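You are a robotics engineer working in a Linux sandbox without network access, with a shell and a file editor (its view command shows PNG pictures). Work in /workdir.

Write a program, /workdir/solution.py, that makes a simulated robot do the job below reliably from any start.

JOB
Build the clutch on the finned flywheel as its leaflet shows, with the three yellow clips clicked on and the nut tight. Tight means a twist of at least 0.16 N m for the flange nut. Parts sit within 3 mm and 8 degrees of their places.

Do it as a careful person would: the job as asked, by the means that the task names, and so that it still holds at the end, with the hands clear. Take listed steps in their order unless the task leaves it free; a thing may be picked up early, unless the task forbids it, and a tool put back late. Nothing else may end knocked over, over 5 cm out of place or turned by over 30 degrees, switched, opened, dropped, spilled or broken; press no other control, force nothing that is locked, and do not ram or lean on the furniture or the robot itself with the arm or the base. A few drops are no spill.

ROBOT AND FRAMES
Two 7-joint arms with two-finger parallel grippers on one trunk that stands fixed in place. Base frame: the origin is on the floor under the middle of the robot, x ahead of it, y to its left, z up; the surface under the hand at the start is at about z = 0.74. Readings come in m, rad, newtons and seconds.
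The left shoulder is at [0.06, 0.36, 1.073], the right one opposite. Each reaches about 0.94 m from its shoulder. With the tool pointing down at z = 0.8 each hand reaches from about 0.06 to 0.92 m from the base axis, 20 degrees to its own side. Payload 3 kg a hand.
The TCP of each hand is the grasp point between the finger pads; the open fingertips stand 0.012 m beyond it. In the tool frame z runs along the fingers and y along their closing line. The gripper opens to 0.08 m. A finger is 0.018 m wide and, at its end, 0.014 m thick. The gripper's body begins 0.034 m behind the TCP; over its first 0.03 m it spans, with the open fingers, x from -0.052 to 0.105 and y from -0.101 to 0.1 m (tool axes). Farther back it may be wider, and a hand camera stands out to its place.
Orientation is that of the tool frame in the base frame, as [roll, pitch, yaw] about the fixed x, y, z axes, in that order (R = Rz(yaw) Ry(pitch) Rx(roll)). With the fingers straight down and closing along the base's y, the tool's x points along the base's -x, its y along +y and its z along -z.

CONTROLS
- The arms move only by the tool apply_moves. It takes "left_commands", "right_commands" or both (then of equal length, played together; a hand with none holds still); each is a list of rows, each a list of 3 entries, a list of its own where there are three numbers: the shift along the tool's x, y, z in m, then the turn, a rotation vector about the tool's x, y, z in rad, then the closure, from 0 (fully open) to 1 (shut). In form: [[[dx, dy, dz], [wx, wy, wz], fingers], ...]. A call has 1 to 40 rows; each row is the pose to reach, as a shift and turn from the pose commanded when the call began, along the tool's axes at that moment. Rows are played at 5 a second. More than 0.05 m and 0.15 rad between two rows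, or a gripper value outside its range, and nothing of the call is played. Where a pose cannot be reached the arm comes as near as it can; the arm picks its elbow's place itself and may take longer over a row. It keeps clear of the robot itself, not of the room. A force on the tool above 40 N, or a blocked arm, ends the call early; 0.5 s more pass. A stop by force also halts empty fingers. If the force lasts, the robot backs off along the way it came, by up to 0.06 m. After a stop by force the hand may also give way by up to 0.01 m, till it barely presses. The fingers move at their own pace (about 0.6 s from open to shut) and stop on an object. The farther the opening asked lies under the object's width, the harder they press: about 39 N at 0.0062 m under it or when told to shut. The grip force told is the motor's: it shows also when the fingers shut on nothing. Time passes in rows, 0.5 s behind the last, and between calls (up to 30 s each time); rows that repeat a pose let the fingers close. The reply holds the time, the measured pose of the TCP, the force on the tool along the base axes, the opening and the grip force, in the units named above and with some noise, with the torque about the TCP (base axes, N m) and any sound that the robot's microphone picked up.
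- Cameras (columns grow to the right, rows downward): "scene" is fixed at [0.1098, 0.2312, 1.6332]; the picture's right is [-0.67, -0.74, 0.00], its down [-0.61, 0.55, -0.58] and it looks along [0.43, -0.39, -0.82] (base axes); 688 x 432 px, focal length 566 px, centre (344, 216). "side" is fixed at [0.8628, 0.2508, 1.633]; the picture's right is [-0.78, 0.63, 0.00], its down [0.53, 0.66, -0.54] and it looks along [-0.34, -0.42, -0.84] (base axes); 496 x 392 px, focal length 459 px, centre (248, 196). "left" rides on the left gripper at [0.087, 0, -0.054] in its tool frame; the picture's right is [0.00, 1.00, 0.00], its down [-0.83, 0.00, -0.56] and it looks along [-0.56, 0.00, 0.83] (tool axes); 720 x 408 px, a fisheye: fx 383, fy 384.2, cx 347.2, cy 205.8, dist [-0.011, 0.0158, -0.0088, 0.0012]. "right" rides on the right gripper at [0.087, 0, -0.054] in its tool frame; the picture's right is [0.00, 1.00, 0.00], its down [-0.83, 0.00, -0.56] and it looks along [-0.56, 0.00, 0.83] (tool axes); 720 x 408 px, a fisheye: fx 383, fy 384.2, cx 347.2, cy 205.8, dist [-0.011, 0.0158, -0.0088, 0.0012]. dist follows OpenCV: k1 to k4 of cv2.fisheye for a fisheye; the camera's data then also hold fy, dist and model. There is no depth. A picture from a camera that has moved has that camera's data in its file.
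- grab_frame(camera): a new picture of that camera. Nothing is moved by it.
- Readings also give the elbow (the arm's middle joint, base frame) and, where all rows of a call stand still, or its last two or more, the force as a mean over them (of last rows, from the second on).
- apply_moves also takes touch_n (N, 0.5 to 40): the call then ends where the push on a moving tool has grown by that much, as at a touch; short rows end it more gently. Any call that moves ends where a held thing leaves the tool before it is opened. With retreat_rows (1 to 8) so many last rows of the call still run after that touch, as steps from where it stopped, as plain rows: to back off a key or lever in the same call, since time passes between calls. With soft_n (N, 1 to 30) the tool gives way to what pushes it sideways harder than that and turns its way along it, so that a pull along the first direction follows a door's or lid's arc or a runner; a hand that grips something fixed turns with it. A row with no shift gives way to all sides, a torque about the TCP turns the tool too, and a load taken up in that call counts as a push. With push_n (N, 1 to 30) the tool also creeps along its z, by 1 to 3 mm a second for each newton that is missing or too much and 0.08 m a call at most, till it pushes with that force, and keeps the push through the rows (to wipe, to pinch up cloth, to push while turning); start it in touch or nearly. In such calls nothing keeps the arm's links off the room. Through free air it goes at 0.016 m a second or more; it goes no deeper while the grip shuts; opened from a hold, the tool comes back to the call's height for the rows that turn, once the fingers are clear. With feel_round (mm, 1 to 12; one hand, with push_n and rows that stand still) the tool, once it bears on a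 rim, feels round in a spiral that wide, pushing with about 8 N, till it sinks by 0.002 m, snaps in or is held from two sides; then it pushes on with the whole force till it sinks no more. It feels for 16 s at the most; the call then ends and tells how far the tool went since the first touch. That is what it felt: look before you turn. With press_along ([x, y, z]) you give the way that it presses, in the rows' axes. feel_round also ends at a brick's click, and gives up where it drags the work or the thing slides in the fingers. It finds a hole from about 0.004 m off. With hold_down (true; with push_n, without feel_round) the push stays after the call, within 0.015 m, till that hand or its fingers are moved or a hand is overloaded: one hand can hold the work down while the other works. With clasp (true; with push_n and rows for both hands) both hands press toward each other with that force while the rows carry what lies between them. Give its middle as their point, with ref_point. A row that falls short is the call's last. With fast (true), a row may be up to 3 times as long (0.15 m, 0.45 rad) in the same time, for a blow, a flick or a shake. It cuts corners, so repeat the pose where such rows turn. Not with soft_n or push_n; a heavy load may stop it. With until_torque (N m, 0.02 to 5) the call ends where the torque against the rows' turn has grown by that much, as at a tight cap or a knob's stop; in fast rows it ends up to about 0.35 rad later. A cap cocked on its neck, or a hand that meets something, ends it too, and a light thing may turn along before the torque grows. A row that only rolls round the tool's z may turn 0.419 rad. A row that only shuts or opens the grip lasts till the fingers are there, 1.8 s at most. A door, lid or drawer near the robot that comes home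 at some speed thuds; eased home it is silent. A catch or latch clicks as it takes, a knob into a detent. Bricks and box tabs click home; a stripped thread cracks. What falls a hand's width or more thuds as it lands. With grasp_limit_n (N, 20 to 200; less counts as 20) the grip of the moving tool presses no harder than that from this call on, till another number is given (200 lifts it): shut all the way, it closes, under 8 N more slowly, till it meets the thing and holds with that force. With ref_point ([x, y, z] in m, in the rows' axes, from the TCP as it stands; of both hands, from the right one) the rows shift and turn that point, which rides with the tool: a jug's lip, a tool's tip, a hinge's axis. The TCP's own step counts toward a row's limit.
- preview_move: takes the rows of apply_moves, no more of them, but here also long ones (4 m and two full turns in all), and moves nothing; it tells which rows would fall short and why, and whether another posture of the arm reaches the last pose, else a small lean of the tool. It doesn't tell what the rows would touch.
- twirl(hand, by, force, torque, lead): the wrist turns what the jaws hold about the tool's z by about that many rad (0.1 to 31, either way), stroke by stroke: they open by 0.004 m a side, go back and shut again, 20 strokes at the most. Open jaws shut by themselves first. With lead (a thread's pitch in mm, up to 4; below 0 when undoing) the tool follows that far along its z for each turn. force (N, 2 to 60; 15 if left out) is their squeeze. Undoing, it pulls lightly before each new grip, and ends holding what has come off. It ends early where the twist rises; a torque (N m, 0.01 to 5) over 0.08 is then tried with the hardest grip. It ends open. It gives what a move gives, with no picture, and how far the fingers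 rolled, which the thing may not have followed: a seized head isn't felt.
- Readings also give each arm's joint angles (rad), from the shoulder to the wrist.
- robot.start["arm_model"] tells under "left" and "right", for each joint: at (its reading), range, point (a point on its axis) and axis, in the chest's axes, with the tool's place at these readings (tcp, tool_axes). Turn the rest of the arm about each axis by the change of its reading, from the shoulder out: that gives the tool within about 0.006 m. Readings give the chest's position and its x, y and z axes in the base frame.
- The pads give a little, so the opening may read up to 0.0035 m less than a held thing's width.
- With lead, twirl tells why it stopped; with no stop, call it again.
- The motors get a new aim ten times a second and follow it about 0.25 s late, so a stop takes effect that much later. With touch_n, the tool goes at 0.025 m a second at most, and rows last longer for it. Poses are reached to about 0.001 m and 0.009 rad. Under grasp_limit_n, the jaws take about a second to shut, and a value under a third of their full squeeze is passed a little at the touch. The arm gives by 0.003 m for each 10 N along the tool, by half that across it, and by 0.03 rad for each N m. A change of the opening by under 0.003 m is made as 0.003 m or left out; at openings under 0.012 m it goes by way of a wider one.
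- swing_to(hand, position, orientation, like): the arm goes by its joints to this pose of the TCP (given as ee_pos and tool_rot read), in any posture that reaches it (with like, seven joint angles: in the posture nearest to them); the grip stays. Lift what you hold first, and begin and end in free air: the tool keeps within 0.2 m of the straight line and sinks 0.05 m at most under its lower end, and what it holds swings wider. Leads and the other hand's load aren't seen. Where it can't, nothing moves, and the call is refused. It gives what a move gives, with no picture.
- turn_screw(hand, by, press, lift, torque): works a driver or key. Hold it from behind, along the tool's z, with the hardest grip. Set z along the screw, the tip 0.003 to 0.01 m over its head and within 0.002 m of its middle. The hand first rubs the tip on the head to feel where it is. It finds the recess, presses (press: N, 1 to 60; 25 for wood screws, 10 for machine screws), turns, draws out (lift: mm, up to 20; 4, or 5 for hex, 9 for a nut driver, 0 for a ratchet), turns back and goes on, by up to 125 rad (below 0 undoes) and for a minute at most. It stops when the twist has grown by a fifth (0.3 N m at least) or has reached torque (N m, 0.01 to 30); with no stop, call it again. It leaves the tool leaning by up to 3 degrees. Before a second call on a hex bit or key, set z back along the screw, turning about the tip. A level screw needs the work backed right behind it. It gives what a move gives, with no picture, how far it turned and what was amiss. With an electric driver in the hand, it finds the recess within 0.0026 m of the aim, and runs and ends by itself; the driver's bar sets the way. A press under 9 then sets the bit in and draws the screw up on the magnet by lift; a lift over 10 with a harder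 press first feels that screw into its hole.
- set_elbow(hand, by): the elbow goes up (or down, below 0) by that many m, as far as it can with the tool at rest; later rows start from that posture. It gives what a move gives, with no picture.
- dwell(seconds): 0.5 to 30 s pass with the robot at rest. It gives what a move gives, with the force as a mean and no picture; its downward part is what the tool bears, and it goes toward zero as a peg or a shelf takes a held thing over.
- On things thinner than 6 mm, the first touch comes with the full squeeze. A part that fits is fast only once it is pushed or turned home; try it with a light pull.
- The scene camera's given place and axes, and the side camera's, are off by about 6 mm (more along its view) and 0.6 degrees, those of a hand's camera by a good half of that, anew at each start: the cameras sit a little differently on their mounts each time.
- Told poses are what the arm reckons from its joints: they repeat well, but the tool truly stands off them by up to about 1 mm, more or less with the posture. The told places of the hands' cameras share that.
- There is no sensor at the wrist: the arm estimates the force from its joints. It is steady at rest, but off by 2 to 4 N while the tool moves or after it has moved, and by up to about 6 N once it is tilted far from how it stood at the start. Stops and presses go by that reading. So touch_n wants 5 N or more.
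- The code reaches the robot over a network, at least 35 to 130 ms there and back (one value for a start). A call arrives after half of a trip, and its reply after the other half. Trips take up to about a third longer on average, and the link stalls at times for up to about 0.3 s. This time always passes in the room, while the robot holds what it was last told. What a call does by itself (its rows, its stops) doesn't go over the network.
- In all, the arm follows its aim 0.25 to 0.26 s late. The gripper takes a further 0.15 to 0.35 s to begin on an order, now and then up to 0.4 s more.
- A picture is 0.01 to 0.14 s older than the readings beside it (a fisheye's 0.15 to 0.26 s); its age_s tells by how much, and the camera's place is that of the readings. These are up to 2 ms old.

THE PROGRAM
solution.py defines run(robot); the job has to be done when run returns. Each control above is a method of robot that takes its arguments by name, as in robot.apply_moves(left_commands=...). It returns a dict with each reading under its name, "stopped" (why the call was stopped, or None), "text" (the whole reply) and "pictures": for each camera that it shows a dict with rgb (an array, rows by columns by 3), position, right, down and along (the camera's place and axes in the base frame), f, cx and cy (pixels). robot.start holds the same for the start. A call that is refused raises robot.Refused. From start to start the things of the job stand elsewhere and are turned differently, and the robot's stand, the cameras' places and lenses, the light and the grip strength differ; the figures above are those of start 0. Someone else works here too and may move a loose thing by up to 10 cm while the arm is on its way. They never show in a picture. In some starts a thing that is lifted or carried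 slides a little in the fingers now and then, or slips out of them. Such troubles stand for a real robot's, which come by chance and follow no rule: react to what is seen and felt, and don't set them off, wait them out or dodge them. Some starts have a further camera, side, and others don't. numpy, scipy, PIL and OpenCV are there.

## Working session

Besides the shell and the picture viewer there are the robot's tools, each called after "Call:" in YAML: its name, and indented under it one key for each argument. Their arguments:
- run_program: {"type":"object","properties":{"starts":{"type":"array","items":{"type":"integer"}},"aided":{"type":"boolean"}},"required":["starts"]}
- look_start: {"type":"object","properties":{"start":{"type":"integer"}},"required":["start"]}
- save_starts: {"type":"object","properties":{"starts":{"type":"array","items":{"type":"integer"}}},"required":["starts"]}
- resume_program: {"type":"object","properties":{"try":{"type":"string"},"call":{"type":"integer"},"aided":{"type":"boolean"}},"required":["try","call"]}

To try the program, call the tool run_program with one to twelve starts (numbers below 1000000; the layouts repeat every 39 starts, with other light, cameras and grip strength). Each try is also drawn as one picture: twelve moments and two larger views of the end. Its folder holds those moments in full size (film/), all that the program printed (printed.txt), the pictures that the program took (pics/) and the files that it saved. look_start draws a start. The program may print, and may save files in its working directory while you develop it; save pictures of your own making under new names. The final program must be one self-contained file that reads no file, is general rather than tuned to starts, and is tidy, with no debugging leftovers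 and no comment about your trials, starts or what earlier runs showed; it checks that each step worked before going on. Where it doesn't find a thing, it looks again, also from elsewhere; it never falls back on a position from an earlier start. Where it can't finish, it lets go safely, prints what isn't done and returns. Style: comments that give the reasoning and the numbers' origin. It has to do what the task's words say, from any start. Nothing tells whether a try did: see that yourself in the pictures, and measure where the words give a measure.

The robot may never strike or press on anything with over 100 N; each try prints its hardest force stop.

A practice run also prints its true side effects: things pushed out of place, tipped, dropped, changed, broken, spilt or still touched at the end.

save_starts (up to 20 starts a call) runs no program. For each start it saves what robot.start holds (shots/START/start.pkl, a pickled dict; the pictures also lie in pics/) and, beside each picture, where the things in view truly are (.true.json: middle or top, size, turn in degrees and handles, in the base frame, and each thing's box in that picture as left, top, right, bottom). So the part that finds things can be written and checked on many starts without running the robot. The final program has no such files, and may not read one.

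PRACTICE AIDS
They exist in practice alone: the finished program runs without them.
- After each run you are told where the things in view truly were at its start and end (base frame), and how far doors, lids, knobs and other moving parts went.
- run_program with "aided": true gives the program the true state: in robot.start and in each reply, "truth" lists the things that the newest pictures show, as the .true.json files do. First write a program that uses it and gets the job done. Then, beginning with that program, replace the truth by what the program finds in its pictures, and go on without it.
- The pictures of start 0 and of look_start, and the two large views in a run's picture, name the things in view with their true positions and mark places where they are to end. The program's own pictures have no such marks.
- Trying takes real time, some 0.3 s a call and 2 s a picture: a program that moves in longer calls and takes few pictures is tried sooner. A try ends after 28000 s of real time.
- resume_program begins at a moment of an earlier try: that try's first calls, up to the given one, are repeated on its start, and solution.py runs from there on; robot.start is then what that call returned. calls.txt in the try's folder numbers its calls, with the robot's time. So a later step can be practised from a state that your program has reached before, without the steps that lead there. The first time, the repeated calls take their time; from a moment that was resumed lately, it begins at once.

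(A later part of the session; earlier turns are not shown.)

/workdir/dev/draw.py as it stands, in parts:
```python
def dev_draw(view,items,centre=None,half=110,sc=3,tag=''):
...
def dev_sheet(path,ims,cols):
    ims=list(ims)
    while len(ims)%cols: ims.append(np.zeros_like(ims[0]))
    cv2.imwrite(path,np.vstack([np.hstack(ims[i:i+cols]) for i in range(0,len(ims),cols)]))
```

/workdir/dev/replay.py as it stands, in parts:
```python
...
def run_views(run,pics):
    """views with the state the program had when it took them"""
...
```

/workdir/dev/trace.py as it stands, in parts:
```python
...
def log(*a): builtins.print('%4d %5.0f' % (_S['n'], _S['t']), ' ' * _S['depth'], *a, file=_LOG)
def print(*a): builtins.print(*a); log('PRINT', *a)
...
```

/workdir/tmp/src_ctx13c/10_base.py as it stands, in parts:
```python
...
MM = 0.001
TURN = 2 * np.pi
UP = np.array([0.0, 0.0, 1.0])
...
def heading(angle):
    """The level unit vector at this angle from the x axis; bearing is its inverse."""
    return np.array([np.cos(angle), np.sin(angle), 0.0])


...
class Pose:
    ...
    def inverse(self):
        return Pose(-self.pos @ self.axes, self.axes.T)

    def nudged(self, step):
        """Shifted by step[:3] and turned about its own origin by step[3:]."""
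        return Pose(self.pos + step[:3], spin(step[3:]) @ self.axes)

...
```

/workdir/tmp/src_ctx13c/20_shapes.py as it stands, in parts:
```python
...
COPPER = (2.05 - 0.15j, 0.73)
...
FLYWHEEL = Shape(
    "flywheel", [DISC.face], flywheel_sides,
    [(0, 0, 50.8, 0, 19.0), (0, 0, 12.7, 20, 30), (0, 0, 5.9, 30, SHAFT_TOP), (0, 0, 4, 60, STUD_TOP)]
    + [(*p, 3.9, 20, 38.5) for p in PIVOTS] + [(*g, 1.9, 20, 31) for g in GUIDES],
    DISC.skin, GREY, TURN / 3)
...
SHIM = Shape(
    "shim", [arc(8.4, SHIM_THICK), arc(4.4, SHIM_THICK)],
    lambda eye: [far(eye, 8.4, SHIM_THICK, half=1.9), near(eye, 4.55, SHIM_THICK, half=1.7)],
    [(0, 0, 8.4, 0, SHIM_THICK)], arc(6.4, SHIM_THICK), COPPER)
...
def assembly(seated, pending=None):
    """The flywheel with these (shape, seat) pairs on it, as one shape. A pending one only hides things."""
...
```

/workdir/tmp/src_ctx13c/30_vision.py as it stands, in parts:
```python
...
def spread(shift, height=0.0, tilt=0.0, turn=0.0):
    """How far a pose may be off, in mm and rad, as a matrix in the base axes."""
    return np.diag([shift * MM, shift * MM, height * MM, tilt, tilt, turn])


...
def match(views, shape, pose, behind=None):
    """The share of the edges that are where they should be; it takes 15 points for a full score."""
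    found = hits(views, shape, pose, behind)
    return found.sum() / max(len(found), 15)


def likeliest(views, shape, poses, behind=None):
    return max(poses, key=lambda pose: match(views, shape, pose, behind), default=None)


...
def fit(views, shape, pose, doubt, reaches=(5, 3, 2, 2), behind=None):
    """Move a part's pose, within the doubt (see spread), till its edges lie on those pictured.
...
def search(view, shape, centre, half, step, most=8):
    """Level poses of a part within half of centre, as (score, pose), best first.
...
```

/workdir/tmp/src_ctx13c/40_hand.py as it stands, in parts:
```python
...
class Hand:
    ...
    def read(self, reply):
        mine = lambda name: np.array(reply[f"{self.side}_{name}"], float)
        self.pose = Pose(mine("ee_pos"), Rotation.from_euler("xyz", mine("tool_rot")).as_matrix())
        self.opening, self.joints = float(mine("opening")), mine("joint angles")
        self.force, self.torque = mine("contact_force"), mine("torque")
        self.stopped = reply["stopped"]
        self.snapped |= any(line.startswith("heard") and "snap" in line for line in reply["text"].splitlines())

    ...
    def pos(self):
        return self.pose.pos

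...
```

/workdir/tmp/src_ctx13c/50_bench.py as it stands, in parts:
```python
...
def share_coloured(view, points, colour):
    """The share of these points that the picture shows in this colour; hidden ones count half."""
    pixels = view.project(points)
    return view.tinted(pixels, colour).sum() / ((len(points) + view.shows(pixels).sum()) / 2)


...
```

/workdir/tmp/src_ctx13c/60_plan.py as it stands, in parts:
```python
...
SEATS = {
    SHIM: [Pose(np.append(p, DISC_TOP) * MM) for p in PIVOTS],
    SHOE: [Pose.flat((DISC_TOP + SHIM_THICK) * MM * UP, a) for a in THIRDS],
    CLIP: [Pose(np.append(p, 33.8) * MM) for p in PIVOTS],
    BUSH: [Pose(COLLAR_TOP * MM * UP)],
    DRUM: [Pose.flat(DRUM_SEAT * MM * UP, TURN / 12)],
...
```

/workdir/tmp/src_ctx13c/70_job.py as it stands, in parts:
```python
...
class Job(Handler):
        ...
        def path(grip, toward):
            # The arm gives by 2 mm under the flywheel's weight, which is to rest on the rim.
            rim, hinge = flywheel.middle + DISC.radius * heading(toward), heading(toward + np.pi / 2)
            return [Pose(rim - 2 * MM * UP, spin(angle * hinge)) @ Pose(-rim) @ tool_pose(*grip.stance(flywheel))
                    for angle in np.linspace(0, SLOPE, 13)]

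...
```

```bash
cd /workdir && cat src/30_vision.py | sed -n 130,317p; cat dev/replay.py
```

```text
    """
    eye = pose.inverse()(view.camera.pos)
    edges = shape.edges(eye, every or pose.tilt > UPRIGHT)
    edges = moved(edges[~hidden(edges[:, :3], eye, shape.solids)], pose)
    if behind:
        back = behind[1].inverse()
        edges = edges[~hidden(back(edges[:, :3]), back(view.camera.pos), behind[0].solids)]
    return edges[view.shows(view.project(edges[:, :3]))] if len(edges) else edges


def solve(rows, gaps, prior, reach):
    """Least squares in which stray edges count little; unknowns are in units of their spread."""
    step = np.zeros(len(prior))
    for scale in (reach, reach / 2, max(reach / 4, 0.5), max(reach / 4, 0.5)):
        # Neighbouring points of an edge err alike, so each counts as good to 1 px.
        weight = 1 / (1 + ((gaps - rows @ step) / scale) ** 2)
        step = np.linalg.solve(rows.T @ (rows * weight[:, None]) + np.eye(len(prior)),
                               rows.T @ (gaps * weight) - prior)
    return step


def spread(shift, height=0.0, tilt=0.0, turn=0.0):
    """How far a pose may be off, in mm and rad, as a matrix in the base axes."""
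    return np.diag([shift * MM, shift * MM, height * MM, tilt, tilt, turn])


def hits(views, shape, pose, behind=None, every=False):
    """For each point on the part's edges, whether the pictures show it within a pixel of its place."""
    return np.concatenate([[]] + [abs(view.misses(edges, 2)[0]) < 1 for view in views
                                  if len(edges := visible_edges(view, shape, pose, behind, every))])


def match(views, shape, pose, behind=None):
    """The share of the edges that are where they should be; it takes 15 points for a full score."""
    found = hits(views, shape, pose, behind)
    return found.sum() / max(len(found), 15)


def likeliest(views, shape, poses, behind=None):
    return max(poses, key=lambda pose: match(views, shape, pose, behind), default=None)


def evidence(views, shape, pose):
    """Edges found less edges missed. Of two attitudes with one outline, it favours that which explains the holes."""
    return np.sum(2 * hits(views, shape, pose, every=True) - 1)


def fit(views, shape, pose, doubt, reaches=(5, 3, 2, 2), behind=None):
    """Move a part's pose, within the doubt (see spread), till its edges lie on those pictured.

    reaches says for each round how many pixels away an edge is still looked for.
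    """
    total = np.zeros(6)
    for reach in reaches:
        rows, gaps = [np.zeros((0, 6))], [np.zeros(0)]
        for view in views:
            edges = visible_edges(view, shape, pose, behind)
            if len(edges):
                gap, pull = view.misses(edges, reach)
                found = ~np.isnan(gap)
                rows.append(np.c_[pull, np.cross(edges[:, :3] - pose.pos, pull)][found] @ doubt)
                gaps.append(gap[found])
        step = solve(np.vstack(rows), np.concatenate(gaps), total, reach)
        total += step
        pose = pose.nudged(doubt @ step)
    return pose


def refit(view, shape, pose, doubt, way):
    """Fit a part that is probably still at this pose, but may have moved by some mm along this way.

    Another place has to match clearly better, since one edge of a part may pass for the next.
    """
    poses = [fit([view], shape, Pose(pose.pos + slide * MM * way, pose.axes), doubt) for slide in (0, -3, 3, -6, 6)]
    return max(poses, key=lambda p: match([view], shape, p) + 0.12 * (p is poses[0]))


def search(view, shape, centre, half, step, most=8):
    """Level poses of a part within half of centre, as (score, pose), best first.

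    The picture is redrawn as seen from above at the height of the part's top
    face, where that face has the same outline wherever it lies. Edges are
    compared by direction alone, as glare can make a dark part a bright one.
    """
    size = fft.next_fast_len(int(2 * (half + shape.radius) / step) + 4)
    offsets = (np.arange(size) - size // 2) * step
    x, y = np.meshgrid(centre[0] + offsets, centre[1] + offsets, indexing="ij")
    pixels = view.project(np.stack([x, y, np.full_like(x, centre[2] + shape.face[0, 2])], axis=-1))
    above = cv2.GaussianBlur(view.sample(view.image, pixels), (0, 0), 0.8)
    slope = cv2.Sobel(above, -1, 0, 1, scale=1 / 8) + 1j * cv2.Sobel(above, -1, 1, 0, scale=1 / 8)
    field = (slope ** 2).sum(axis=2)      # squaring makes opposite directions equal
    # Any edge well above the grain, 0.04, counts alike.
    field *= ndimage.binary_erosion(view.shows(pixels), iterations=2) / (abs(field) + 0.04 ** 2)
    spectrum = fft.fft2(field.astype(np.complex64))
    # From one turn to the next, the part's rim moves by 2.5 steps, which the blur bridges.
    turns = max(1, int(shape.period * shape.radius / (2.5 * step)))
    best, best_yaw = np.zeros((size, size)), np.zeros((size, size))
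    for yaw in np.arange(turns) * shape.period / turns:
        edges = moved(shape.face - np.r_[shape.middle, 0, 0, 0], Pose.flat((0, 0, 0), yaw))
        pattern = np.zeros((size, size), np.complex64)
        np.add.at(pattern, tuple(np.round(edges[:, :2].T / step).astype(int)), -(edges[:, 3] + 1j * edges[:, 4]) ** 2)
        score = fft.ifft2(spectrum * fft.fft2(pattern).conj()).real / len(edges)
        best_yaw[score > best] = yaw
        best = np.maximum(best, score)
    best[np.maximum(abs(x - centre[0]), abs(y - centre[1])) > half] = 0
    # The score is about the share of the outline that shows; a quarter makes a place worth a fit.
    peaks = np.argwhere((best > 0.25) & (best == ndimage.maximum_filter(best, int(shape.radius / step) | 1)))
    peaks = sorted(map(tuple, peaks), key=lambda p: -best[p])[:most]
    return [(best[p], Pose.flat((x[p], y[p], centre[2]), best_yaw[p]) @ Pose(-shape.middle)) for p in peaks]


def turn_to_match(views, shape, pose):
    """Try a round part's turn in steps of 2 degrees, for its pins or holes."""
    return likeliest(views, shape, [Pose.flat(pose.pos, yaw) for yaw in np.arange(0, shape.period, np.radians(2))])


def pad_edges(view):
    """Straight edges of the black finger pads: a target fixed to the tool (mm, as pictured).

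    They run so that the pad lies on the same side of each.
    """
    half, edges = view.opening / 2 / MM, []
    for s in (1, -1):
        ends = [[(9, s * (half + 2), 9.4), (9, s * (half + 9.5), 9.4)],
                [(9, s * (half + 9.15), 9), (9, s * (half + 9.15), -5)],
                [(-9, s * (half + 8), -5.45), (-9, s * (half + 1), -5.45)]]
        edges += [line(*pair[::s], count=7) for pair in ends]
    return moved(np.vstack(edges), view.tool)


def find_pads(hand, view):
    """First correction of a camera's place: of all shifts up to 13 mm, the one that fits the pads.

    That is four times its usual error. A shift scores by how much darker it is just inside the edges than outside.
    """
    edges = pad_edges(view)
    along = view.project(edges[:, :3] + 1e-4 * edges[:, 3:]) - view.project(edges[:, :3])
    inward = along[:, ::-1] * (-1, 1) / np.linalg.norm(along, axis=1, keepdims=True)
    steps = np.arange(-13, 13.1, 0.5) * MM
    shifts = np.stack(np.meshgrid(steps, steps, steps[::2]), axis=-1).reshape(-1, 3)
    grey, scores = view.image.mean(axis=2), []
    for some in np.array_split(shifts, 16):
        pixels = view.project(edges[:, :3] - (some @ view.camera.axes.T)[:, None])
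        darker = view.sample(grey, pixels - 2 * inward) - view.sample(grey, pixels + 2 * inward)
        scores.append((np.clip(darker, -0.2, 0.4) * (pixels[..., 1] < len(grey) - 3)).sum(axis=1))
    hand.mount = hand.mount @ Pose(shifts[np.concatenate(scores).argmax()])
    calibrate(hand, [view], reaches=(3, 2, 2))


def calibrate(hand, views, shape=None, pose=None, reaches=(6, 4, 3, 2, 2)):
    """Correct the place of a hand's camera on its mount.

    The finger pads fix it near the TCP. A part that was pictured from several
    sides also fixes its aim; that part's pose is found along with it.
    """
    # The unknowns are the mount, the part's pose and a shift for each picture. The mount is off by some 3 mm
    # and 0.35 degrees; told poses, by 0.2 mm between nearby postures.
    scale = np.r_[[3 * MM] * 3, [0.006] * 3, np.diag(spread(10, 3, 0, 0.1)), [0.2 * MM] * 3 * len(views)]
    total = np.zeros(len(scale))
    total[:6] = np.r_[hand.mount.pos - hand.told_mount.pos,
                      Rotation.from_matrix(hand.mount.axes @ hand.told_mount.axes.T).as_rotvec()] / scale[:6]
    for reach in reaches:
        rows, gaps = [], []
        for i, view in enumerate(views):
            own = slice(12 + 3 * i, 15 + 3 * i)
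            targets = [(pad_edges(view), None)]
            if shape:
                here = Pose(pose.pos + (total * scale)[own], pose.axes)
                targets.append((visible_edges(view, shape, here), here))
            for edges, here in targets:
                if not len(edges):
                    continue
                gap, pull = view.misses(edges, reach)
                row = np.zeros((len(gap), len(scale)))
                row[:, :3] = -pull @ view.tool.axes
                row[:, 3:6] = -np.cross(edges[:, :3] - view.camera.pos, pull) @ view.tool.axes
                if here:
                    row[:, 6:12] = np.c_[pull, np.cross(edges[:, :3] - here.pos, pull)]
                    row[:, own] = pull
                rows.append(row[~np.isnan(gap)] * scale)
                gaps.append(gap[~np.isnan(gap)])
        step = solve(np.vstack(rows), np.concatenate(gaps), total, reach)
        total += step
        hand.mount = hand.mount.nudged((step * scale)[:6])
        if shape:
            pose = pose.nudged((step * scale)[6:12])
    return pose

exec(open('/workdir/dev/load.py').read())
SH={s.name:s for s in (FLYWHEEL,SHIM,SHOE,CLIP,BUSH,DRUM,NUT,RACK)}
_P=lambda p: Pose(p[0],np.array(p[1]))
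def run_views(run,pics):
    """views with the state the program had when it took them"""
    rows={d['pic']:d for d in map(json.loads,open(run+'/views.jsonl'))}
    pngs=[p for p in sorted(glob.glob(run+'/pics/*.png'),key=lambda p:int(os.path.basename(p).split('_')[0])) if not os.path.basename(p).startswith('000_')]
    out=[]
    for n in (pics if pics is not None else rows):
        d=rows[n]; h=FakeHand(d); h.mount=_P(d['mount']); h.pose=_P(d['pose']); h.wood=d['wood'] and complex(*d['wood'])
        v=View(h,read_pic(pngs[n-1])); v.d=d; v.name=str(n)
        v.seated=[(SH[s],_P(p)) for s,p in d['seated']]; v.fw=d['fw'] and _P(d['fw']); v.loose=[Part(SH[s],_P(p)) for s,p in d['loose']]
        v.load=d['load'] and (SH[d['load'][0]],v.tool@_P(d['load'][1])); v.rack=d['rack'] and Part(RACK,_P(d['rack'])); out.append(v)
    return out
```

```bash
cd /workdir && cat > tmp/h1.py <<'EOF'
exec(open('/workdir/dev/replay.py').read())
import re
cases=[]
for f in sorted(glob.glob('runs/0[456]*/log.txt')):
    pic=None
    for l in open(f):
        m=re.search(r'look -> pic (\d+)',l)
        if m: pic=int(m.group(1))
        if 'find_on_seat -> shim' in l and ('shim None' in l or re.search(r' 1\d\.\d?\]',l)): cases.append((os.path.dirname(f),pic,l.strip()[-40:]))
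ims=[]
for r,p,l in cases:
    try: v=run_views(r,[p])[0]
    except Exception as e: print(r,p,'x',e); continue
    print(r,p,l)
    ims.append(dev_draw(v,[],v.fw((0,0,0.03)),110,1,r[5:]+':%d'%p))
dev_sheet('tmp/v.png',ims,7)
EOF
python3 tmp/h1.py
```

```text
runs/041_start98 37 x list index out of range
runs/041_start98 38 x list index out of range
runs/041_start98 100 x list index out of range
runs/041_start98 101 x list index out of range
runs/044_start112 30 x list index out of range
runs/045_start113 59 x list index out of range
runs/045_start113 60 x list index out of range
runs/045_start115 81 x list index out of range
runs/045_start115 82 x list index out of range
runs/045_start117 37 x list index out of range
runs/045_start117 38 x list index out of range
runs/045_start117 57 x list index out of range
runs/045_start117 58 x list index out of range
runs/045_start117 98 x list index out of range
runs/045_start117 99 x list index out of range
runs/048_start113 39 x list index out of range
runs/048_start113 40 x list index out of range
runs/050_start113 37 x list index out of range
runs/050_start113 38 x list index out of range
runs/050_start152 72 x list index out of range
runs/050_start152 73 x list index out of range
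runs/055_start133 15 > shim [-0.3  0.1 15.4] y0.0 t0.00 m0.77
runs/056_start117 39 1   find_on_seat -> shim None m0.27 None
runs/056_start117 40 4   find_on_seat -> shim None m0.41 None
runs/056_start156 37 5   find_on_seat -> shim None m0.31 None
runs/056_start156 38 8   find_on_seat -> shim None m0.60 None
runs/061_start173 25     find_on_seat -> shim None m0.52 None
runs/061_start173 26     find_on_seat -> shim None m0.48 None
runs/061_start173 190     find_on_seat -> shim None m0.29 None
runs/061_start173 191     find_on_seat -> shim None m0.47 None
runs/061_start173 240     find_on_seat -> shim None m0.35 None
runs/061_start173 241     find_on_seat -> shim None m0.47 None
```

View /workdir/tmp/v.png

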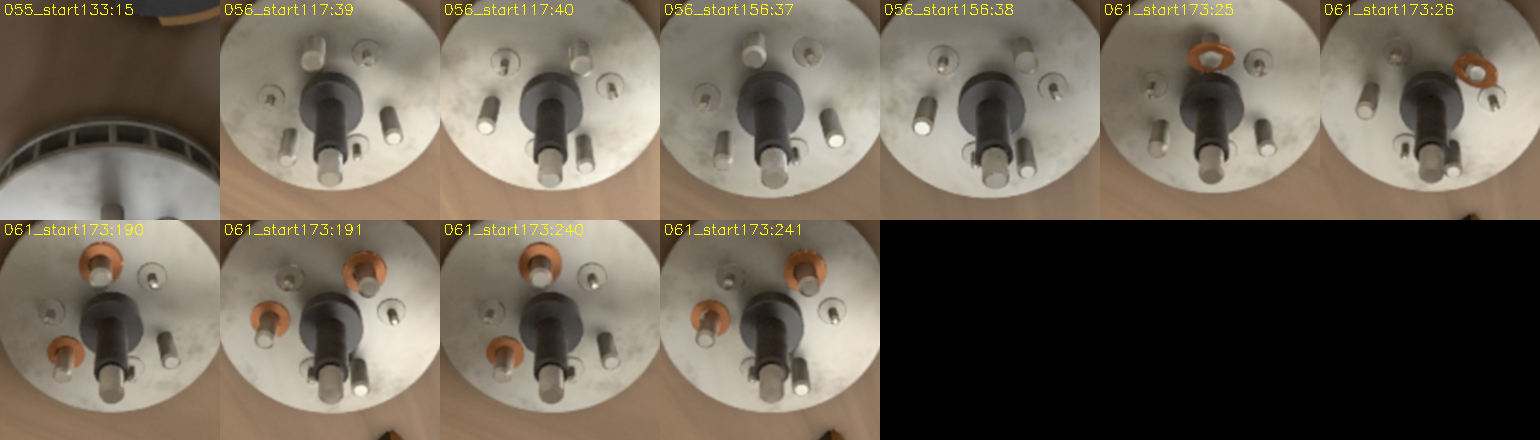

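```bash
cd /workdir && cat > tmp/h2.py <<'EOF'
exec(open('/workdir/dev/replay.py').read())
cases=[('056_start117',39),('056_start117',40),('056_start156',37),('056_start156',38),('061_start173',25),('061_start173',26),('061_start173',190),('061_start173',191)]
for r,p in cases:
    v=run_views('runs/'+r,[p])[0]
    fw=fit([v],assembly(v.seated),v.fw,spread(2,0.2,0,0.03),(8,5,3,2,2))
    behind=(assembly([]),fw)
    for k,seat in enumerate(SEATS[SHIM]):
        out=[]
        for tilt,sh in ((0.02,0.3),(0.1,0.3),(0.15,0.5),(0.25,0.5)):
            poses=[fit([v],SHIM,fw@seat.nudged(np.r_[h*UP,0,0,0]),spread(sh,2,tilt),behind=behind) for h in np.arange(0,21,2)*MM]
            q=likeliest([v],SHIM,poses,behind)
            out.append('z%.1f t%.2f m%.2f c%.2f'%((q.pos[2]-fw.pos[2])/MM-20,q.tilt,match([v],SHIM,q,behind),share_coloured(v,q(SHIM.skin),COPPER)))
        print(r,p,k,' | '.join(out))
EOF
python3 tmp/h2.py; grep -n "UPRIGHT =" src/*.py
```

```text
056_start117 39 0 z-0.2 t0.00 m0.27 c0.00 | z-0.3 t0.02 m0.31 c0.00 | z-0.7 t0.09 m0.31 c0.00 | z-0.4 t0.06 m0.31 c0.00
056_start117 39 1 z17.6 t0.00 m0.52 c0.00 | z17.3 t0.07 m0.58 c0.00 | z17.5 t0.09 m0.58 c0.00 | z-0.5 t0.16 m0.56 c0.00
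056_start117 39 2 z-0.1 t0.00 m0.31 c0.00 | z-0.1 t0.03 m0.35 c0.00 | z-0.4 t0.06 m0.38 c0.00 | z-0.3 t0.12 m0.40 c0.00
056_start117 40 0 z0.0 t0.00 m0.41 c0.00 | z-0.6 t0.06 m0.41 c0.00 | z20.3 t0.09 m0.39 c0.00 | z20.3 t0.09 m0.39 c0.00
056_start117 40 1 z19.0 t0.00 m0.42 c0.00 | z18.6 t0.04 m0.39 c0.00 | z7.8 t0.15 m0.42 c0.00 | z14.6 t0.34 m0.45 c0.00
056_start117 40 2 z0.4 t0.00 m0.31 c0.00 | z0.7 t0.03 m0.31 c0.00 | z1.0 t0.04 m0.27 c0.00 | z0.9 t0.05 m0.32 c0.00
056_start156 37 0 z0.1 t0.00 m0.31 c0.00 | z0.9 t0.03 m0.35 c0.00 | z1.4 t0.09 m0.35 c0.00 | z1.6 t0.13 m0.31 c0.00
056_start156 37 1 z19.7 t0.00 m0.48 c0.00 | z19.6 t0.05 m0.48 c0.00 | z2.7 t0.07 m0.46 c0.00 | z19.5 t0.08 m0.45 c0.00
056_start156 37 2 z-0.2 t0.00 m0.35 c0.00 | z0.7 t0.04 m0.32 c0.00 | z0.2 t0.04 m0.32 c0.00 | z14.7 t0.42 m0.39 c0.00
056_start156 38 0 z0.3 t0.00 m0.60 c0.00 | z0.2 t0.03 m0.50 c0.00 | z0.1 t0.05 m0.53 c0.00 | z-0.2 t0.02 m0.60 c0.00
056_start156 38 1 z18.4 t0.00 m0.48 c0.00 | z1.0 t0.03 m0.38 c0.00 | z16.3 t0.14 m0.45 c0.00 | z15.2 t0.23 m0.45 c0.00
056_start156 38 2 z0.4 t0.00 m0.31 c0.00 | z0.5 t0.04 m0.35 c0.00 | z-1.0 t0.15 m0.35 c0.00 | z0.6 t0.09 m0.35 c0.00
061_start173 25 0 z0.0 t0.00 m0.27 c0.00 | z-0.2 t0.03 m0.31 c0.00 | z0.1 t0.05 m0.31 c0.00 | z8.8 t0.06 m0.33 c0.00
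061_start173 25 1 z10.7 t0.00 m0.52 c0.65 | z10.2 t0.07 m0.61 c0.58 | z20.5 t0.21 m0.68 c0.62 | z10.0 t0.13 m0.61 c0.58
061_start173 25 2 z-0.4 t0.00 m0.38 c0.00 | z-0.3 t0.01 m0.38 c0.00 | z-0.6 t0.04 m0.38 c0.00 | z-1.0 t0.12 m0.38 c0.00
061_start173 26 0 z0.1 t0.00 m0.40 c0.00 | z18.6 t0.10 m0.48 c0.00 | z-0.1 t0.02 m0.53 c0.00 | z13.8 t0.46 m0.53 c0.00
061_start173 26 1 z10.0 t0.00 m0.48 c0.46 | z9.0 t0.02 m0.52 c0.42 | z21.2 t0.07 m0.52 c0.58 | z11.2 t0.17 m0.58 c0.50
061_start173 26 2 z8.4 t0.00 m0.29 c0.00 | z0.1 t0.06 m0.31 c0.00 | z8.4 t0.06 m0.33 c0.00 | z9.5 t0.14 m0.35 c0.00
061_start173 190 0 z9.7 t0.00 m0.30 c0.00 | z9.7 t0.00 m0.30 c0.00 | z0.9 t0.10 m0.32 c0.00 | z0.7 t0.22 m0.36 c0.00
061_start173 190 1 z1.2 t0.00 m0.89 c0.73 | z2.7 t0.08 m0.89 c0.73 | z2.1 t0.09 m0.93 c0.73 | z2.0 t0.10 m0.88 c0.73
061_start173 190 2 z0.1 t0.00 m0.96 c0.77 | z0.1 t0.03 m0.96 c0.77 | z0.1 t0.05 m0.96 c0.77 | z0.1 t0.06 m0.96 c0.77
061_start173 191 0 z0.6 t0.00 m0.53 c0.00 | z0.4 t0.02 m0.58 c0.00 | z-0.6 t0.09 m0.53 c0.00 | z-0.4 t0.14 m0.56 c0.00
061_start173 191 1 z1.1 t0.00 m0.88 c0.77 | z1.9 t0.06 m0.92 c0.77 | z1.6 t0.09 m1.00 c0.77 | z2.0 t0.08 m0.96 c0.77
061_start173 191 2 z0.6 t0.00 m0.92 c0.77 | z0.6 t0.04 m0.96 c0.77 | z0.6 t0.04 m0.96 c0.77 | z0.7 t0.05 m0.92 c0.77
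src/30_vision.py:8:UPRIGHT = 0.25          # a part that is tilted by more has fallen over, or leans on something
```

```bash
cd /workdir && cat > tmp/h3.py <<'EOF'
exec(open('/workdir/dev/replay.py').read())
vs=run_views('runs/061_start173',[25,26])
fw=fit(vs,FLYWHEEL,vs[0].fw,spread(2,0.2,0,0.03),(8,5,3,2,2)); behind=(assembly([]),fw); seat=SEATS[SHIM][1]
res=[]
for h in (15,17,19,21):
  for t in (0,0.2,0.4):
    for a in np.arange(6 if t else 1)*TURN/6:
        p=(fw@seat).nudged(np.r_[h*MM*UP,t*heading(a)])
        q=fit(vs,SHIM,p,spread(1,2,0.2),behind=behind); res.append((match(vs,SHIM,q,behind),q))
res.sort(key=lambda r:-r[0])
for m,q in res[:5]: print(m,np.round(((fw@seat).inverse()@q).pos/MM,1),q.tilt,q.axes[:,2].round(2))
q=res[0][1]
dev_sheet('tmp/v.png',[dev_draw(v,[(SHIM,q)],q.pos,50,6,v.name) for v in vs],2)
EOF
python3 tmp/h3.py
```

```text
0.8709677419354839 [-0.1  0.1 16.9] 0.6605182748223679 [0.49 0.36 0.79]
0.8548387096774194 [-0.   0.  16.7] 0.657410662008795 [0.49 0.36 0.79]
0.8548387096774194 [-0.1  0.1 16.8] 0.6550678265767237 [0.49 0.36 0.79]
0.8064516129032258 [-0.1  0.1 17. ] 0.6375263062908836 [0.49 0.34 0.8 ]
0.6451612903225806 [ 1.  -1.2 19.7] 0.07953776922661529 [-0.01 -0.08  1.  ]
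```

View /workdir/tmp/v.png

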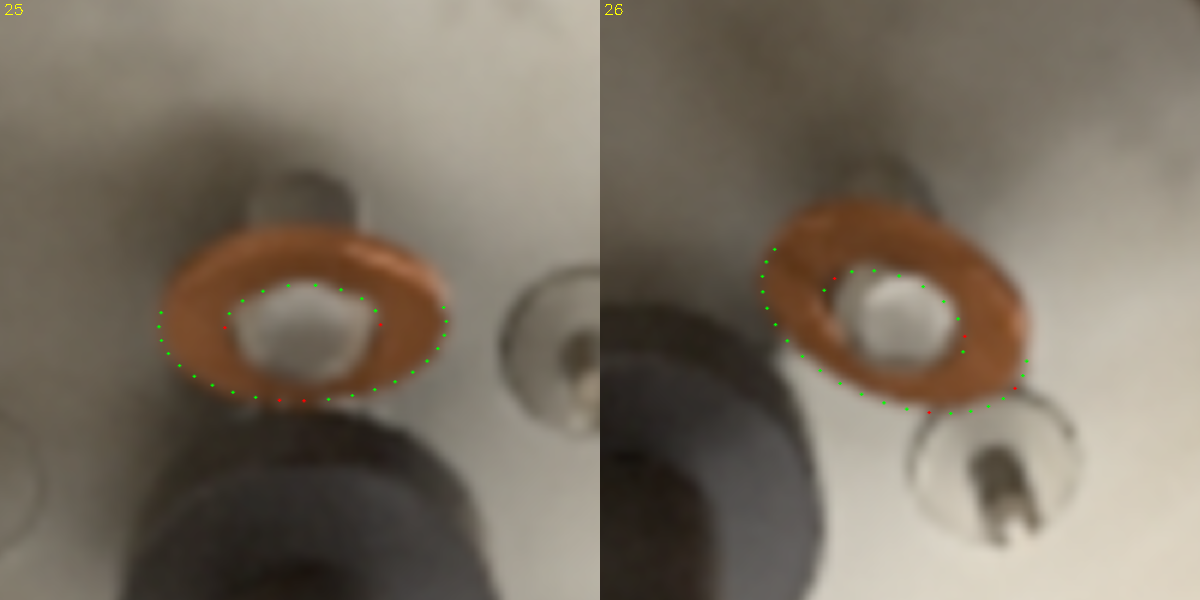

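```bash
cd /workdir && cat runs/061_start178/printed.txt; grep -v "route ->\| \. [lr] \|look ->" runs/061_start178/log.txt | awk '/Setback 1/{f=1} f' | head -40 | cut -c1-260; n=$(grep -n "Setback 1" runs/061_start178/log.txt | cut -d: -f1); sed -n $((n-14)),$((n))p runs/061_start178/log.txt | cut -c1-200; grep -A12 "study \[" runs/061_start178/log.txt | grep "look ->" | head -6
```

```text
Setback 1: the shoe has left the fingers.
Setback 2: no hand can get at the shoe.
Setback 3: no hand can get at the shoe.
Setback 4: no hand can get at the shoe.
Setback 5: no hand can get at the shoe.
Setback 6: no hand can get at the shoe.
Setback 7: no hand can get at the shoe.
Given up, as no hand can get at the shoe. Not done: 2 x shoe, 3 x clip, 1 x bush, 1 x drum, 1 x nut.
 210   255  PRINT Setback 1: the shoe has left the fingers.
 212   258  prepare 
 212   258   survey {}
 251   297    map_out -> None
 251   297   survey -> fw [698.4 -50.6   0.2] y106.0 t0.00; drum [ 593. -397.]; bush [ 630. -125.]; shoe [658. 138.]; shoe [591. -32.]; nut [ 658. -236.]; clip [ 536. -141.]; clip [ 565. -265.]; clip [633. -82.]
 251   297   look_at_shims -> [595.8  40.9  -0.1] y89.9 t0.00
 251   297   find_fallen spots [[1000.0, 154.0], [1008.0, 150.0]]
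 255   313   locate_by_drum -> None
 255   313   locate -> True flywheel [699.2 -51.3   0.2] y104.9 t0.00 m0.78 
 255   313  prepare -> right fw [699.2 -51.3   0.2] y104.9 t0.00 m0.78 mount [-3.3 -1.8  2.1]
 255   313  mount ======== shoe
 255   313   fetch shoe
 255   313    examine shoe [572.3 -17.6   0.2] y-75.6 t0.00 right yaw 3.99 lean 0.15 feel 0
 258   320     locate -> False shoe [572.3 -17.6   0.2] y-75.6 t0.00 m0.41 
 258   320     study ['shoe'] [590.8 -32.4]
 268   337        any_way shoe [589.7 -31.6] [570.8 -16.3  13.7] y-72.4 t0.43 merit 0.93 m0.93
 268   337     study -> shoe [570.8 -16.3  13.7] y-72.4 t0.43 ax [ 0.06 -0.41  0.91] 
 268   337  PRINT Setback 2: no hand can get at the shoe.
 268   337  prepare 
 268   337   survey {}
 308   382    map_out -> None
 308   382   survey -> fw [698.3 -50.6   0.2] y104.0 t0.00; drum [ 594. -396.]; bush [ 630. -125.]; shoe [658. 138.]; shoe [591. -33.]; nut [ 658. -236.]; clip [ 536. -140.]; clip [ 566. -265.]; clip [633. -83.]
 308   382   look_at_shims -> [595.8  40.9  -0.1] y89.9 t0.00
 308   382   find_fallen spots [[1000.0, 155.0], [1008.0, 152.0], [1012.0, -470.0]]
 312   399   locate_by_drum -> None
 312   399   locate -> True flywheel [699.2 -51.2   0.2] y104.9 t0.00 m0.83 
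 312   399  prepare -> right fw [699.2 -51.2   0.2] y104.9 t0.00 m0.83 mount [-3.3 -1.8  2.1]
 312   399  mount ======== shoe
 312   399   fetch shoe
 312   399    examine shoe [572.2 -17.8   0.2] y-75.6 t0.00 left yaw -2.29 lean 0.15 feel 0
 316   407     locate -> False shoe [572.2 -17.8   0.2] y-75.6 t0.00 m0.43 
 316   407     study ['shoe'] [590.8 -32.6]
 327   424        any_way shoe [589.6 -31.5] [570.9 -16.   14. ] y-72.2 t0.43 merit 0.94 m0.94
 327   424     study -> shoe [570.9 -16.   14. ] y-72.2 t0.43 ax [ 0.06 -0.41  0.91] 
 327   424  PRINT Setback 3: no hand can get at the shoe.
 327   424  prepare 
 327   424   survey {}
 367   468    map_out -> None
 367   468   survey -> fw [698.2 -50.8   0.2] y104.0 t0.00; drum [ 594. -397.]; bush [ 630. -125.]; shoe [658. 138.]; shoe [591. -32.]; nut [ 658. -237.]; clip [ 536. -141.]; clip [ 565. -265.]; clip [634. -82.]
 367   468   look_at_shims -> [595.8  40.9  -0.1] y89.9 t0.00
 198   240     locate -> True shoe [703.2  52.1   0. ] y-138.7 t0.00 m0.99 
 198   240    take shoe [703.2  52.1   0. ] y-138.7 t0.00 left yaw -1.86 lean 0.00 feel 0
 199   242     . l [701.4  26.  101. ] o59.9 g0 F [-0.5, 0.4, 1.7] Tz -0.02 e231  
 200   243     . l [698.7  26.   47. ] o59.9 g0 F [1.0, 1.7, 1.4] Tz -0.23 e225  
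 202   244     look -> pic 50 yaw -1.86 lean 0.00
 203   245     . l [699.2  26.1  39.9] o59.9 g0 F [0.3, 0.5, 3.4] Tz -0.27 e222  
 204   247     . l [699.   26.1  17.5] o59.9 g0 F [0.4, 0.2, 2.5] Tz -0.24 e222 {'touch_n': 8} 
 205   248     . l [699.   26.1  17.6] o50.7 g37 F [0.5, 0.3, 2.5] Tz -0.24 e222  
 207   250     look -> pic 51 yaw -1.86 lean 0.00
 207   250       refit shoe [-0.4 -0.1 -0.1] m0.85
 208   251     . l [699.1  25.6  32.3] o50.7 g37 F [0.1, 0.4, -1.9] Tz -0.41 e223  
 208   251    put_down shoe
 209   252      . l [698.9  25.8  46.8] o50.7 g37 F [-0.5, 0.6, -1.5] Tz -0.48 e225  
 210   255      . l [566.1 -40.6  41.7] o2.2 g0 F [0.1, 0.5, 2.7] Tz -0.25 e159  ['stopped in row 13 (left hand): the held thing left the tool; the commanded pose is now the measured one']
 210   255  PRINT Setback 1: the shoe has left the fingers.
 262   330      look -> pic 66 yaw -0.78 lean -0.00
 265   334      look -> pic 67 yaw 0.53 lean -0.00
 268   337      look -> pic 68 yaw 1.83 lean -0.00
 321   416      look -> pic 83 yaw -0.78 lean -0.00
 324   420      look -> pic 84 yaw 0.53 lean -0.00
 327   424      look -> pic 85 yaw 1.83 lean -0.00
```

```bash
cd /workdir && cat runs/061_start179/printed.txt; grep -v "route ->\| \. [lr] \|look ->" runs/061_start179/log.txt | awk '/======== drum/{f=1} f' | head -60 | cut -c1-220
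```

```text
Setback 1: the shoe has left the fingers.
Putting it back, as the bush has slid in the fingers.
Setback 2: the drum has left the fingers.
Setback 3: the right hand did not get where it was sent.
Setback 4: the right hand did not get where it was sent.
Setback 5: the right hand did not get where it was sent.
Setback 6: the right hand did not get where it was sent.
Setback 7: the right hand did not get where it was sent.
Given up, as the right hand did not get where it was sent. Not done: 1 x drum, 1 x nut.
 503   599  mount ======== drum
 503   599   examine drum [ 687.2 -238.5   -0.1] y30.1 t0.00 right yaw 0.26 lean 0.00 feel 1
 506   602    locate -> True drum [ 687.5 -238.5    0. ] y30.1 t0.00 m0.96 
 506   602   take drum [ 687.5 -238.5    0. ] y30.1 t0.00 right yaw 0.26 lean 0.00 feel 1
 518   614      refit drum [0.2 0.  0. ] m0.92
 521   618   carry -> True
 523   619     refit drum [0.1 0.  0.1] m0.95
 523   619   load drum [ 0.2  0.1 36.3] shift [0.1 0.  0.1] tilt 0.01 m0.95 
 524   620  PRINT Setback 2: the drum has left the fingers.
 525   622  prepare 
 525   622   survey {}
 565   664    map_out -> None
 565   664   survey -> fw [ 551.5 -200.8   -0.1] y114.0 t0.00; nut [ 645. -117.]
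 565   664   survey {'again': True}
 645   747    map_out -> None
 645   747   survey -> fw [ 551.2 -200.8   -0.1] y118.0 t0.00; nut [ 645. -117.]
 645   747   look_at_shims -> [645.5  -9.1  -0.1] y90.1 t0.00
 645   747   find_fallen spots [[637.0, -215.0], [292.0, 404.0]]
 645   747    study ['drum'] [ 636.9 -214.6]
 655   767       any_way drum [ 635.4 -215. ] [ 632.4 -215.8   34. ] y-115.1 t2.87 merit 0.95 m0.95
 655   767    study -> drum [ 632.4 -215.8   34. ] y-115.1 t2.87 ax [-0.26  0.04 -0.96] 
 659   775    locate -> False drum [ 551.2 -200.8   21.9] y148.0 t0.00 m0.27 
 659   775   locate_by_drum -> None
 659   775   locate -> True flywheel [ 552.2 -201.4   -0. ] y51.8 t0.00 m0.74 
 659   775  prepare -> right fw [ 552.2 -201.4   -0. ] y51.8 t0.00 m0.74 mount [-3.5  2.2  2.4]
 659   775  make_sure drum
 662   777    measure_flywheel -> [ 552.5 -201.5    0.1] y51.7 t0.00 m0.71
 662   777   find_on_seat -> drum None m0.28 None
 665   781    measure_flywheel -> [ 551.7 -201.8   -0. ] y51.7 t0.00 m0.80
 665   781   find_on_seat -> drum None m0.27 None
 665   781  mount ======== drum
 665   781   fetch drum
 665   781    examine drum [ 632.4 -215.8   34. ] y-115.1 t2.87 right yaw 3.01 lean 0.00 feel 0
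 665   781    take drum [ 632.4 -215.8   34. ] y-115.1 t2.87 right yaw 3.01 lean 0.00 feel 0
 674   792  PRINT Setback 3: the right hand did not get where it was sent.
 675   794  prepare 
 675   794   survey {}
 715   837    map_out -> None
 715   837   survey -> fw [ 551.1 -201.1   -0.1] y36.0 t0.00; nut [ 646. -116.]
 715   837   survey {'again': True}
 794   918    map_out -> None
 794   918   survey -> fw [ 551.2 -201.2   -0.1] y36.0 t0.00; nut [ 646. -117.]
 794   918   look_at_shims -> [645.5  -9.1  -0.1] y90.1 t0.00
 794   918   find_fallen spots [[637.0, -214.0], [1058.0, 129.0], [291.0, 401.0]]
 794   918    study ['drum'] [ 636.6 -214.2]
 804   939       any_way drum [ 635.5 -214.7] [ 632.8 -215.6   34.5] y-114.5 t2.88 merit 0.90 m0.90
 804   939    study -> drum [ 632.8 -215.6   34.5] y-114.5 t2.88 ax [-0.25  0.04 -0.97] 
 808   946    locate -> False drum [ 551.2 -201.2   21.9] y66.0 t0.00 m0.28 
 808   946   locate_by_drum -> None
 808   946   locate -> True flywheel [ 552.  -201.2   -0.1] y36.0 t0.00 m0.73 
 808   946  prepare -> right fw [ 552.  -201.2   -0.1] y36.0 t0.00 m0.73 mount [-3.5  2.2  2.4]
 808   946  mount ======== drum
 808   946   fetch drum
 808   946    examine drum [ 632.8 -215.6   34.5] y-114.5 t2.88 right yaw 2.97 lean 0.00 feel 0
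 808   946    take drum [ 632.8 -215.6   34.5] y-114.5 t2.88 right yaw 2.97 lean 0.00 feel 0
 817   960  PRINT Setback 4: the right hand did not get where it was sent.
 818   961  prepare 
 818   961   survey {}
 858  1006    map_out -> None
 858  1006   survey -> fw [ 551.2 -201.2   -0.1] y36.0 t0.00; nut [ 646. -117.]
```

```bash
cd /workdir && awk '$1>=519 && $1<=525 || $1>=645 && $1<=655 || $1>=665 && $1<=675' runs/061_start179/log.txt | grep -v "route ->" | cut -c1-220; cat > tmp/h4.py <<'EOF'
exec(open('/workdir/dev/replay.py').read())
ims=[]
for r,pics,c in (('061_start178',[66,67,68],(0.59,-0.03,0.75)),):
    for v in run_views('runs/'+r,pics): ims.append(dev_draw(v,[],np.array(c),150,2,v.name))
import re
L=[l for l in open('runs/061_start179/log.txt') if 'look -> pic' in l and 645<int(l.split()[0])<=655]
for v in run_views('runs/061_start179',[int(re.search(r'pic (\d+)',l).group(1)) for l in L]): ims.append(dev_draw(v,[],np.array((0.62,-0.21,0.76)),150,2,v.name))
dev_sheet('tmp/v.png',ims,3)
EOF
python3 tmp/h4.py
```

```text
 519   616    . r [ 687.6 -238.8   50.8] o32.8 g34 F [0.1, -0.1, -1.6] Tz -0.09 e-308  
 520   617    . r [ 688.  -238.7   54.1] o32.8 g34 F [2.4, -0.1, -1.4] Tz -0.12 e-308  
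 521   618    . r [ 650.1 -228.5  113.7] o32.8 g34 F [1.7, -1.0, -2.2] Tz 0.05 e-300  
 521   618   carry -> True
 523   619   look -> pic 121 yaw -0.16 lean 0.00
 523   619     refit drum [0.1 0.  0.1] m0.95
 523   619   load drum [ 0.2  0.1 36.3] shift [0.1 0.  0.1] tilt 0.01 m0.95 
 524   620   . r [ 610.2 -216.7  113.8] o0.0 g26 F [0.0, -1.8, -0.3] Tz 0.06 e-299  ['stopped in row 4 (right hand): the held thing left the tool; the commanded pose is now the measured one']
 524   620  PRINT Setback 2: the drum has left the fingers.
 525   622  . r [ 610.2 -216.7  113.5] o8.0 g0 F [0.2, -2.6, 0.3] Tz -0.01 e-299  
 525   622  prepare 
 525   622   survey {}
 645   747    look -> pic 158 yaw -0.00 lean 0.00
 645   747    map_out -> None
 645   747   survey -> fw [ 551.2 -200.8   -0.1] y118.0 t0.00; nut [ 645. -117.]
 645   747   look_at_shims -> [645.5  -9.1  -0.1] y90.1 t0.00
 645   747   find_fallen spots [[637.0, -215.0], [292.0, 404.0]]
 645   747    study ['drum'] [ 636.9 -214.6]
 646   756     . r [370.3 -89.3 250.1] o80.0 g0 F [1.8, 0.8, 0.5] Tz 0.05 e-365  
 647   758     . r [ 637.5 -214.2  109.8] o80.0 g0 F [2.0, 0.5, -0.3] Tz 0.1 e-305 swing 
 649   760     look -> pic 159 yaw -1.05 lean -0.00
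 650   762     . r [ 637.5 -214.4  109.9] o80.0 g0 F [0.9, -0.4, 0.9] Tz -0.04 e-311 swing 
 652   763     look -> pic 160 yaw 0.26 lean -0.00
 653   766     . r [ 637.2 -214.2  109.9] o80.0 g0 F [2.4, -1.0, 0.1] Tz 0.07 e-313 swing 
 655   767     look -> pic 161 yaw 1.57 lean -0.00
 655   767       any_way drum [ 635.4 -215. ] [ 632.4 -215.8   34. ] y-115.1 t2.87 merit 0.95 m0.95
 655   767    study -> drum [ 632.4 -215.8   34. ] y-115.1 t2.87 ax [-0.26  0.04 -0.96] 
 665   781    look -> pic 164 yaw 1.10 lean 0.00
 665   781    measure_flywheel -> [ 551.7 -201.8   -0. ] y51.7 t0.00 m0.80
 665   781   find_on_seat -> drum None m0.27 None
 665   781  mount ======== drum
 665   781   fetch drum
 665   781    examine drum [ 632.4 -215.8   34. ] y-115.1 t2.87 right yaw 3.01 lean 0.00 feel 0
 665   781    take drum [ 632.4 -215.8   34. ] y-115.1 t2.87 right yaw 3.01 lean 0.00 feel 0
 666   783     . r [ 559.8 -188.   109.8] o44.0 g0 F [0.4, -0.4, 1.3] Tz -0.01 e-303  
 667   786     . r [ 623.9 -214.2  100.2] o44.0 g0 F [0.8, 0.7, 0.7] Tz 0.05 e-306 swing 
 668   787     . r [ 623.7 -214.4   69.2] o44.0 g0 F [0.1, -0.1, 1.4] Tz 0.1 e-303  
 670   788     look -> pic 165 yaw 3.01 lean 0.00
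 671   789     . r [ 623.8 -214.1   61.4] o44.0 g0 F [0.6, -0.2, 0.8] Tz 0.09 e-303  
 672   790     . r [ 622.5 -215.1   60.8] o44.0 g0 F [1.1, -1.0, 0.3] Tz -0.02 e-303  
 673   791     . r [ 624.1 -214.7   61.3] o44.0 g0 F [-0.4, 0.5, 0.0] Tz 0.07 e-302  
 674   792     . r [ 623.8 -215.7   51.6] o43.9 g0 F [2.2, -0.9, 2.0] Tz 0.01 e-302 {'touch_n': 8} ['stopped in row 5 (right hand): the force on the tool changed by as much as was asked; the commanded pose now l']
 674   792  PRINT Setback 3: the right hand did not get where it was sent.
 675   794  . r [ 623.1 -214.7  100.3] o44.0 g0 F [1.2, 0.8, 0.6] Tz -0.09 e-308  
 675   794  prepare 
 675   794   survey {}
```

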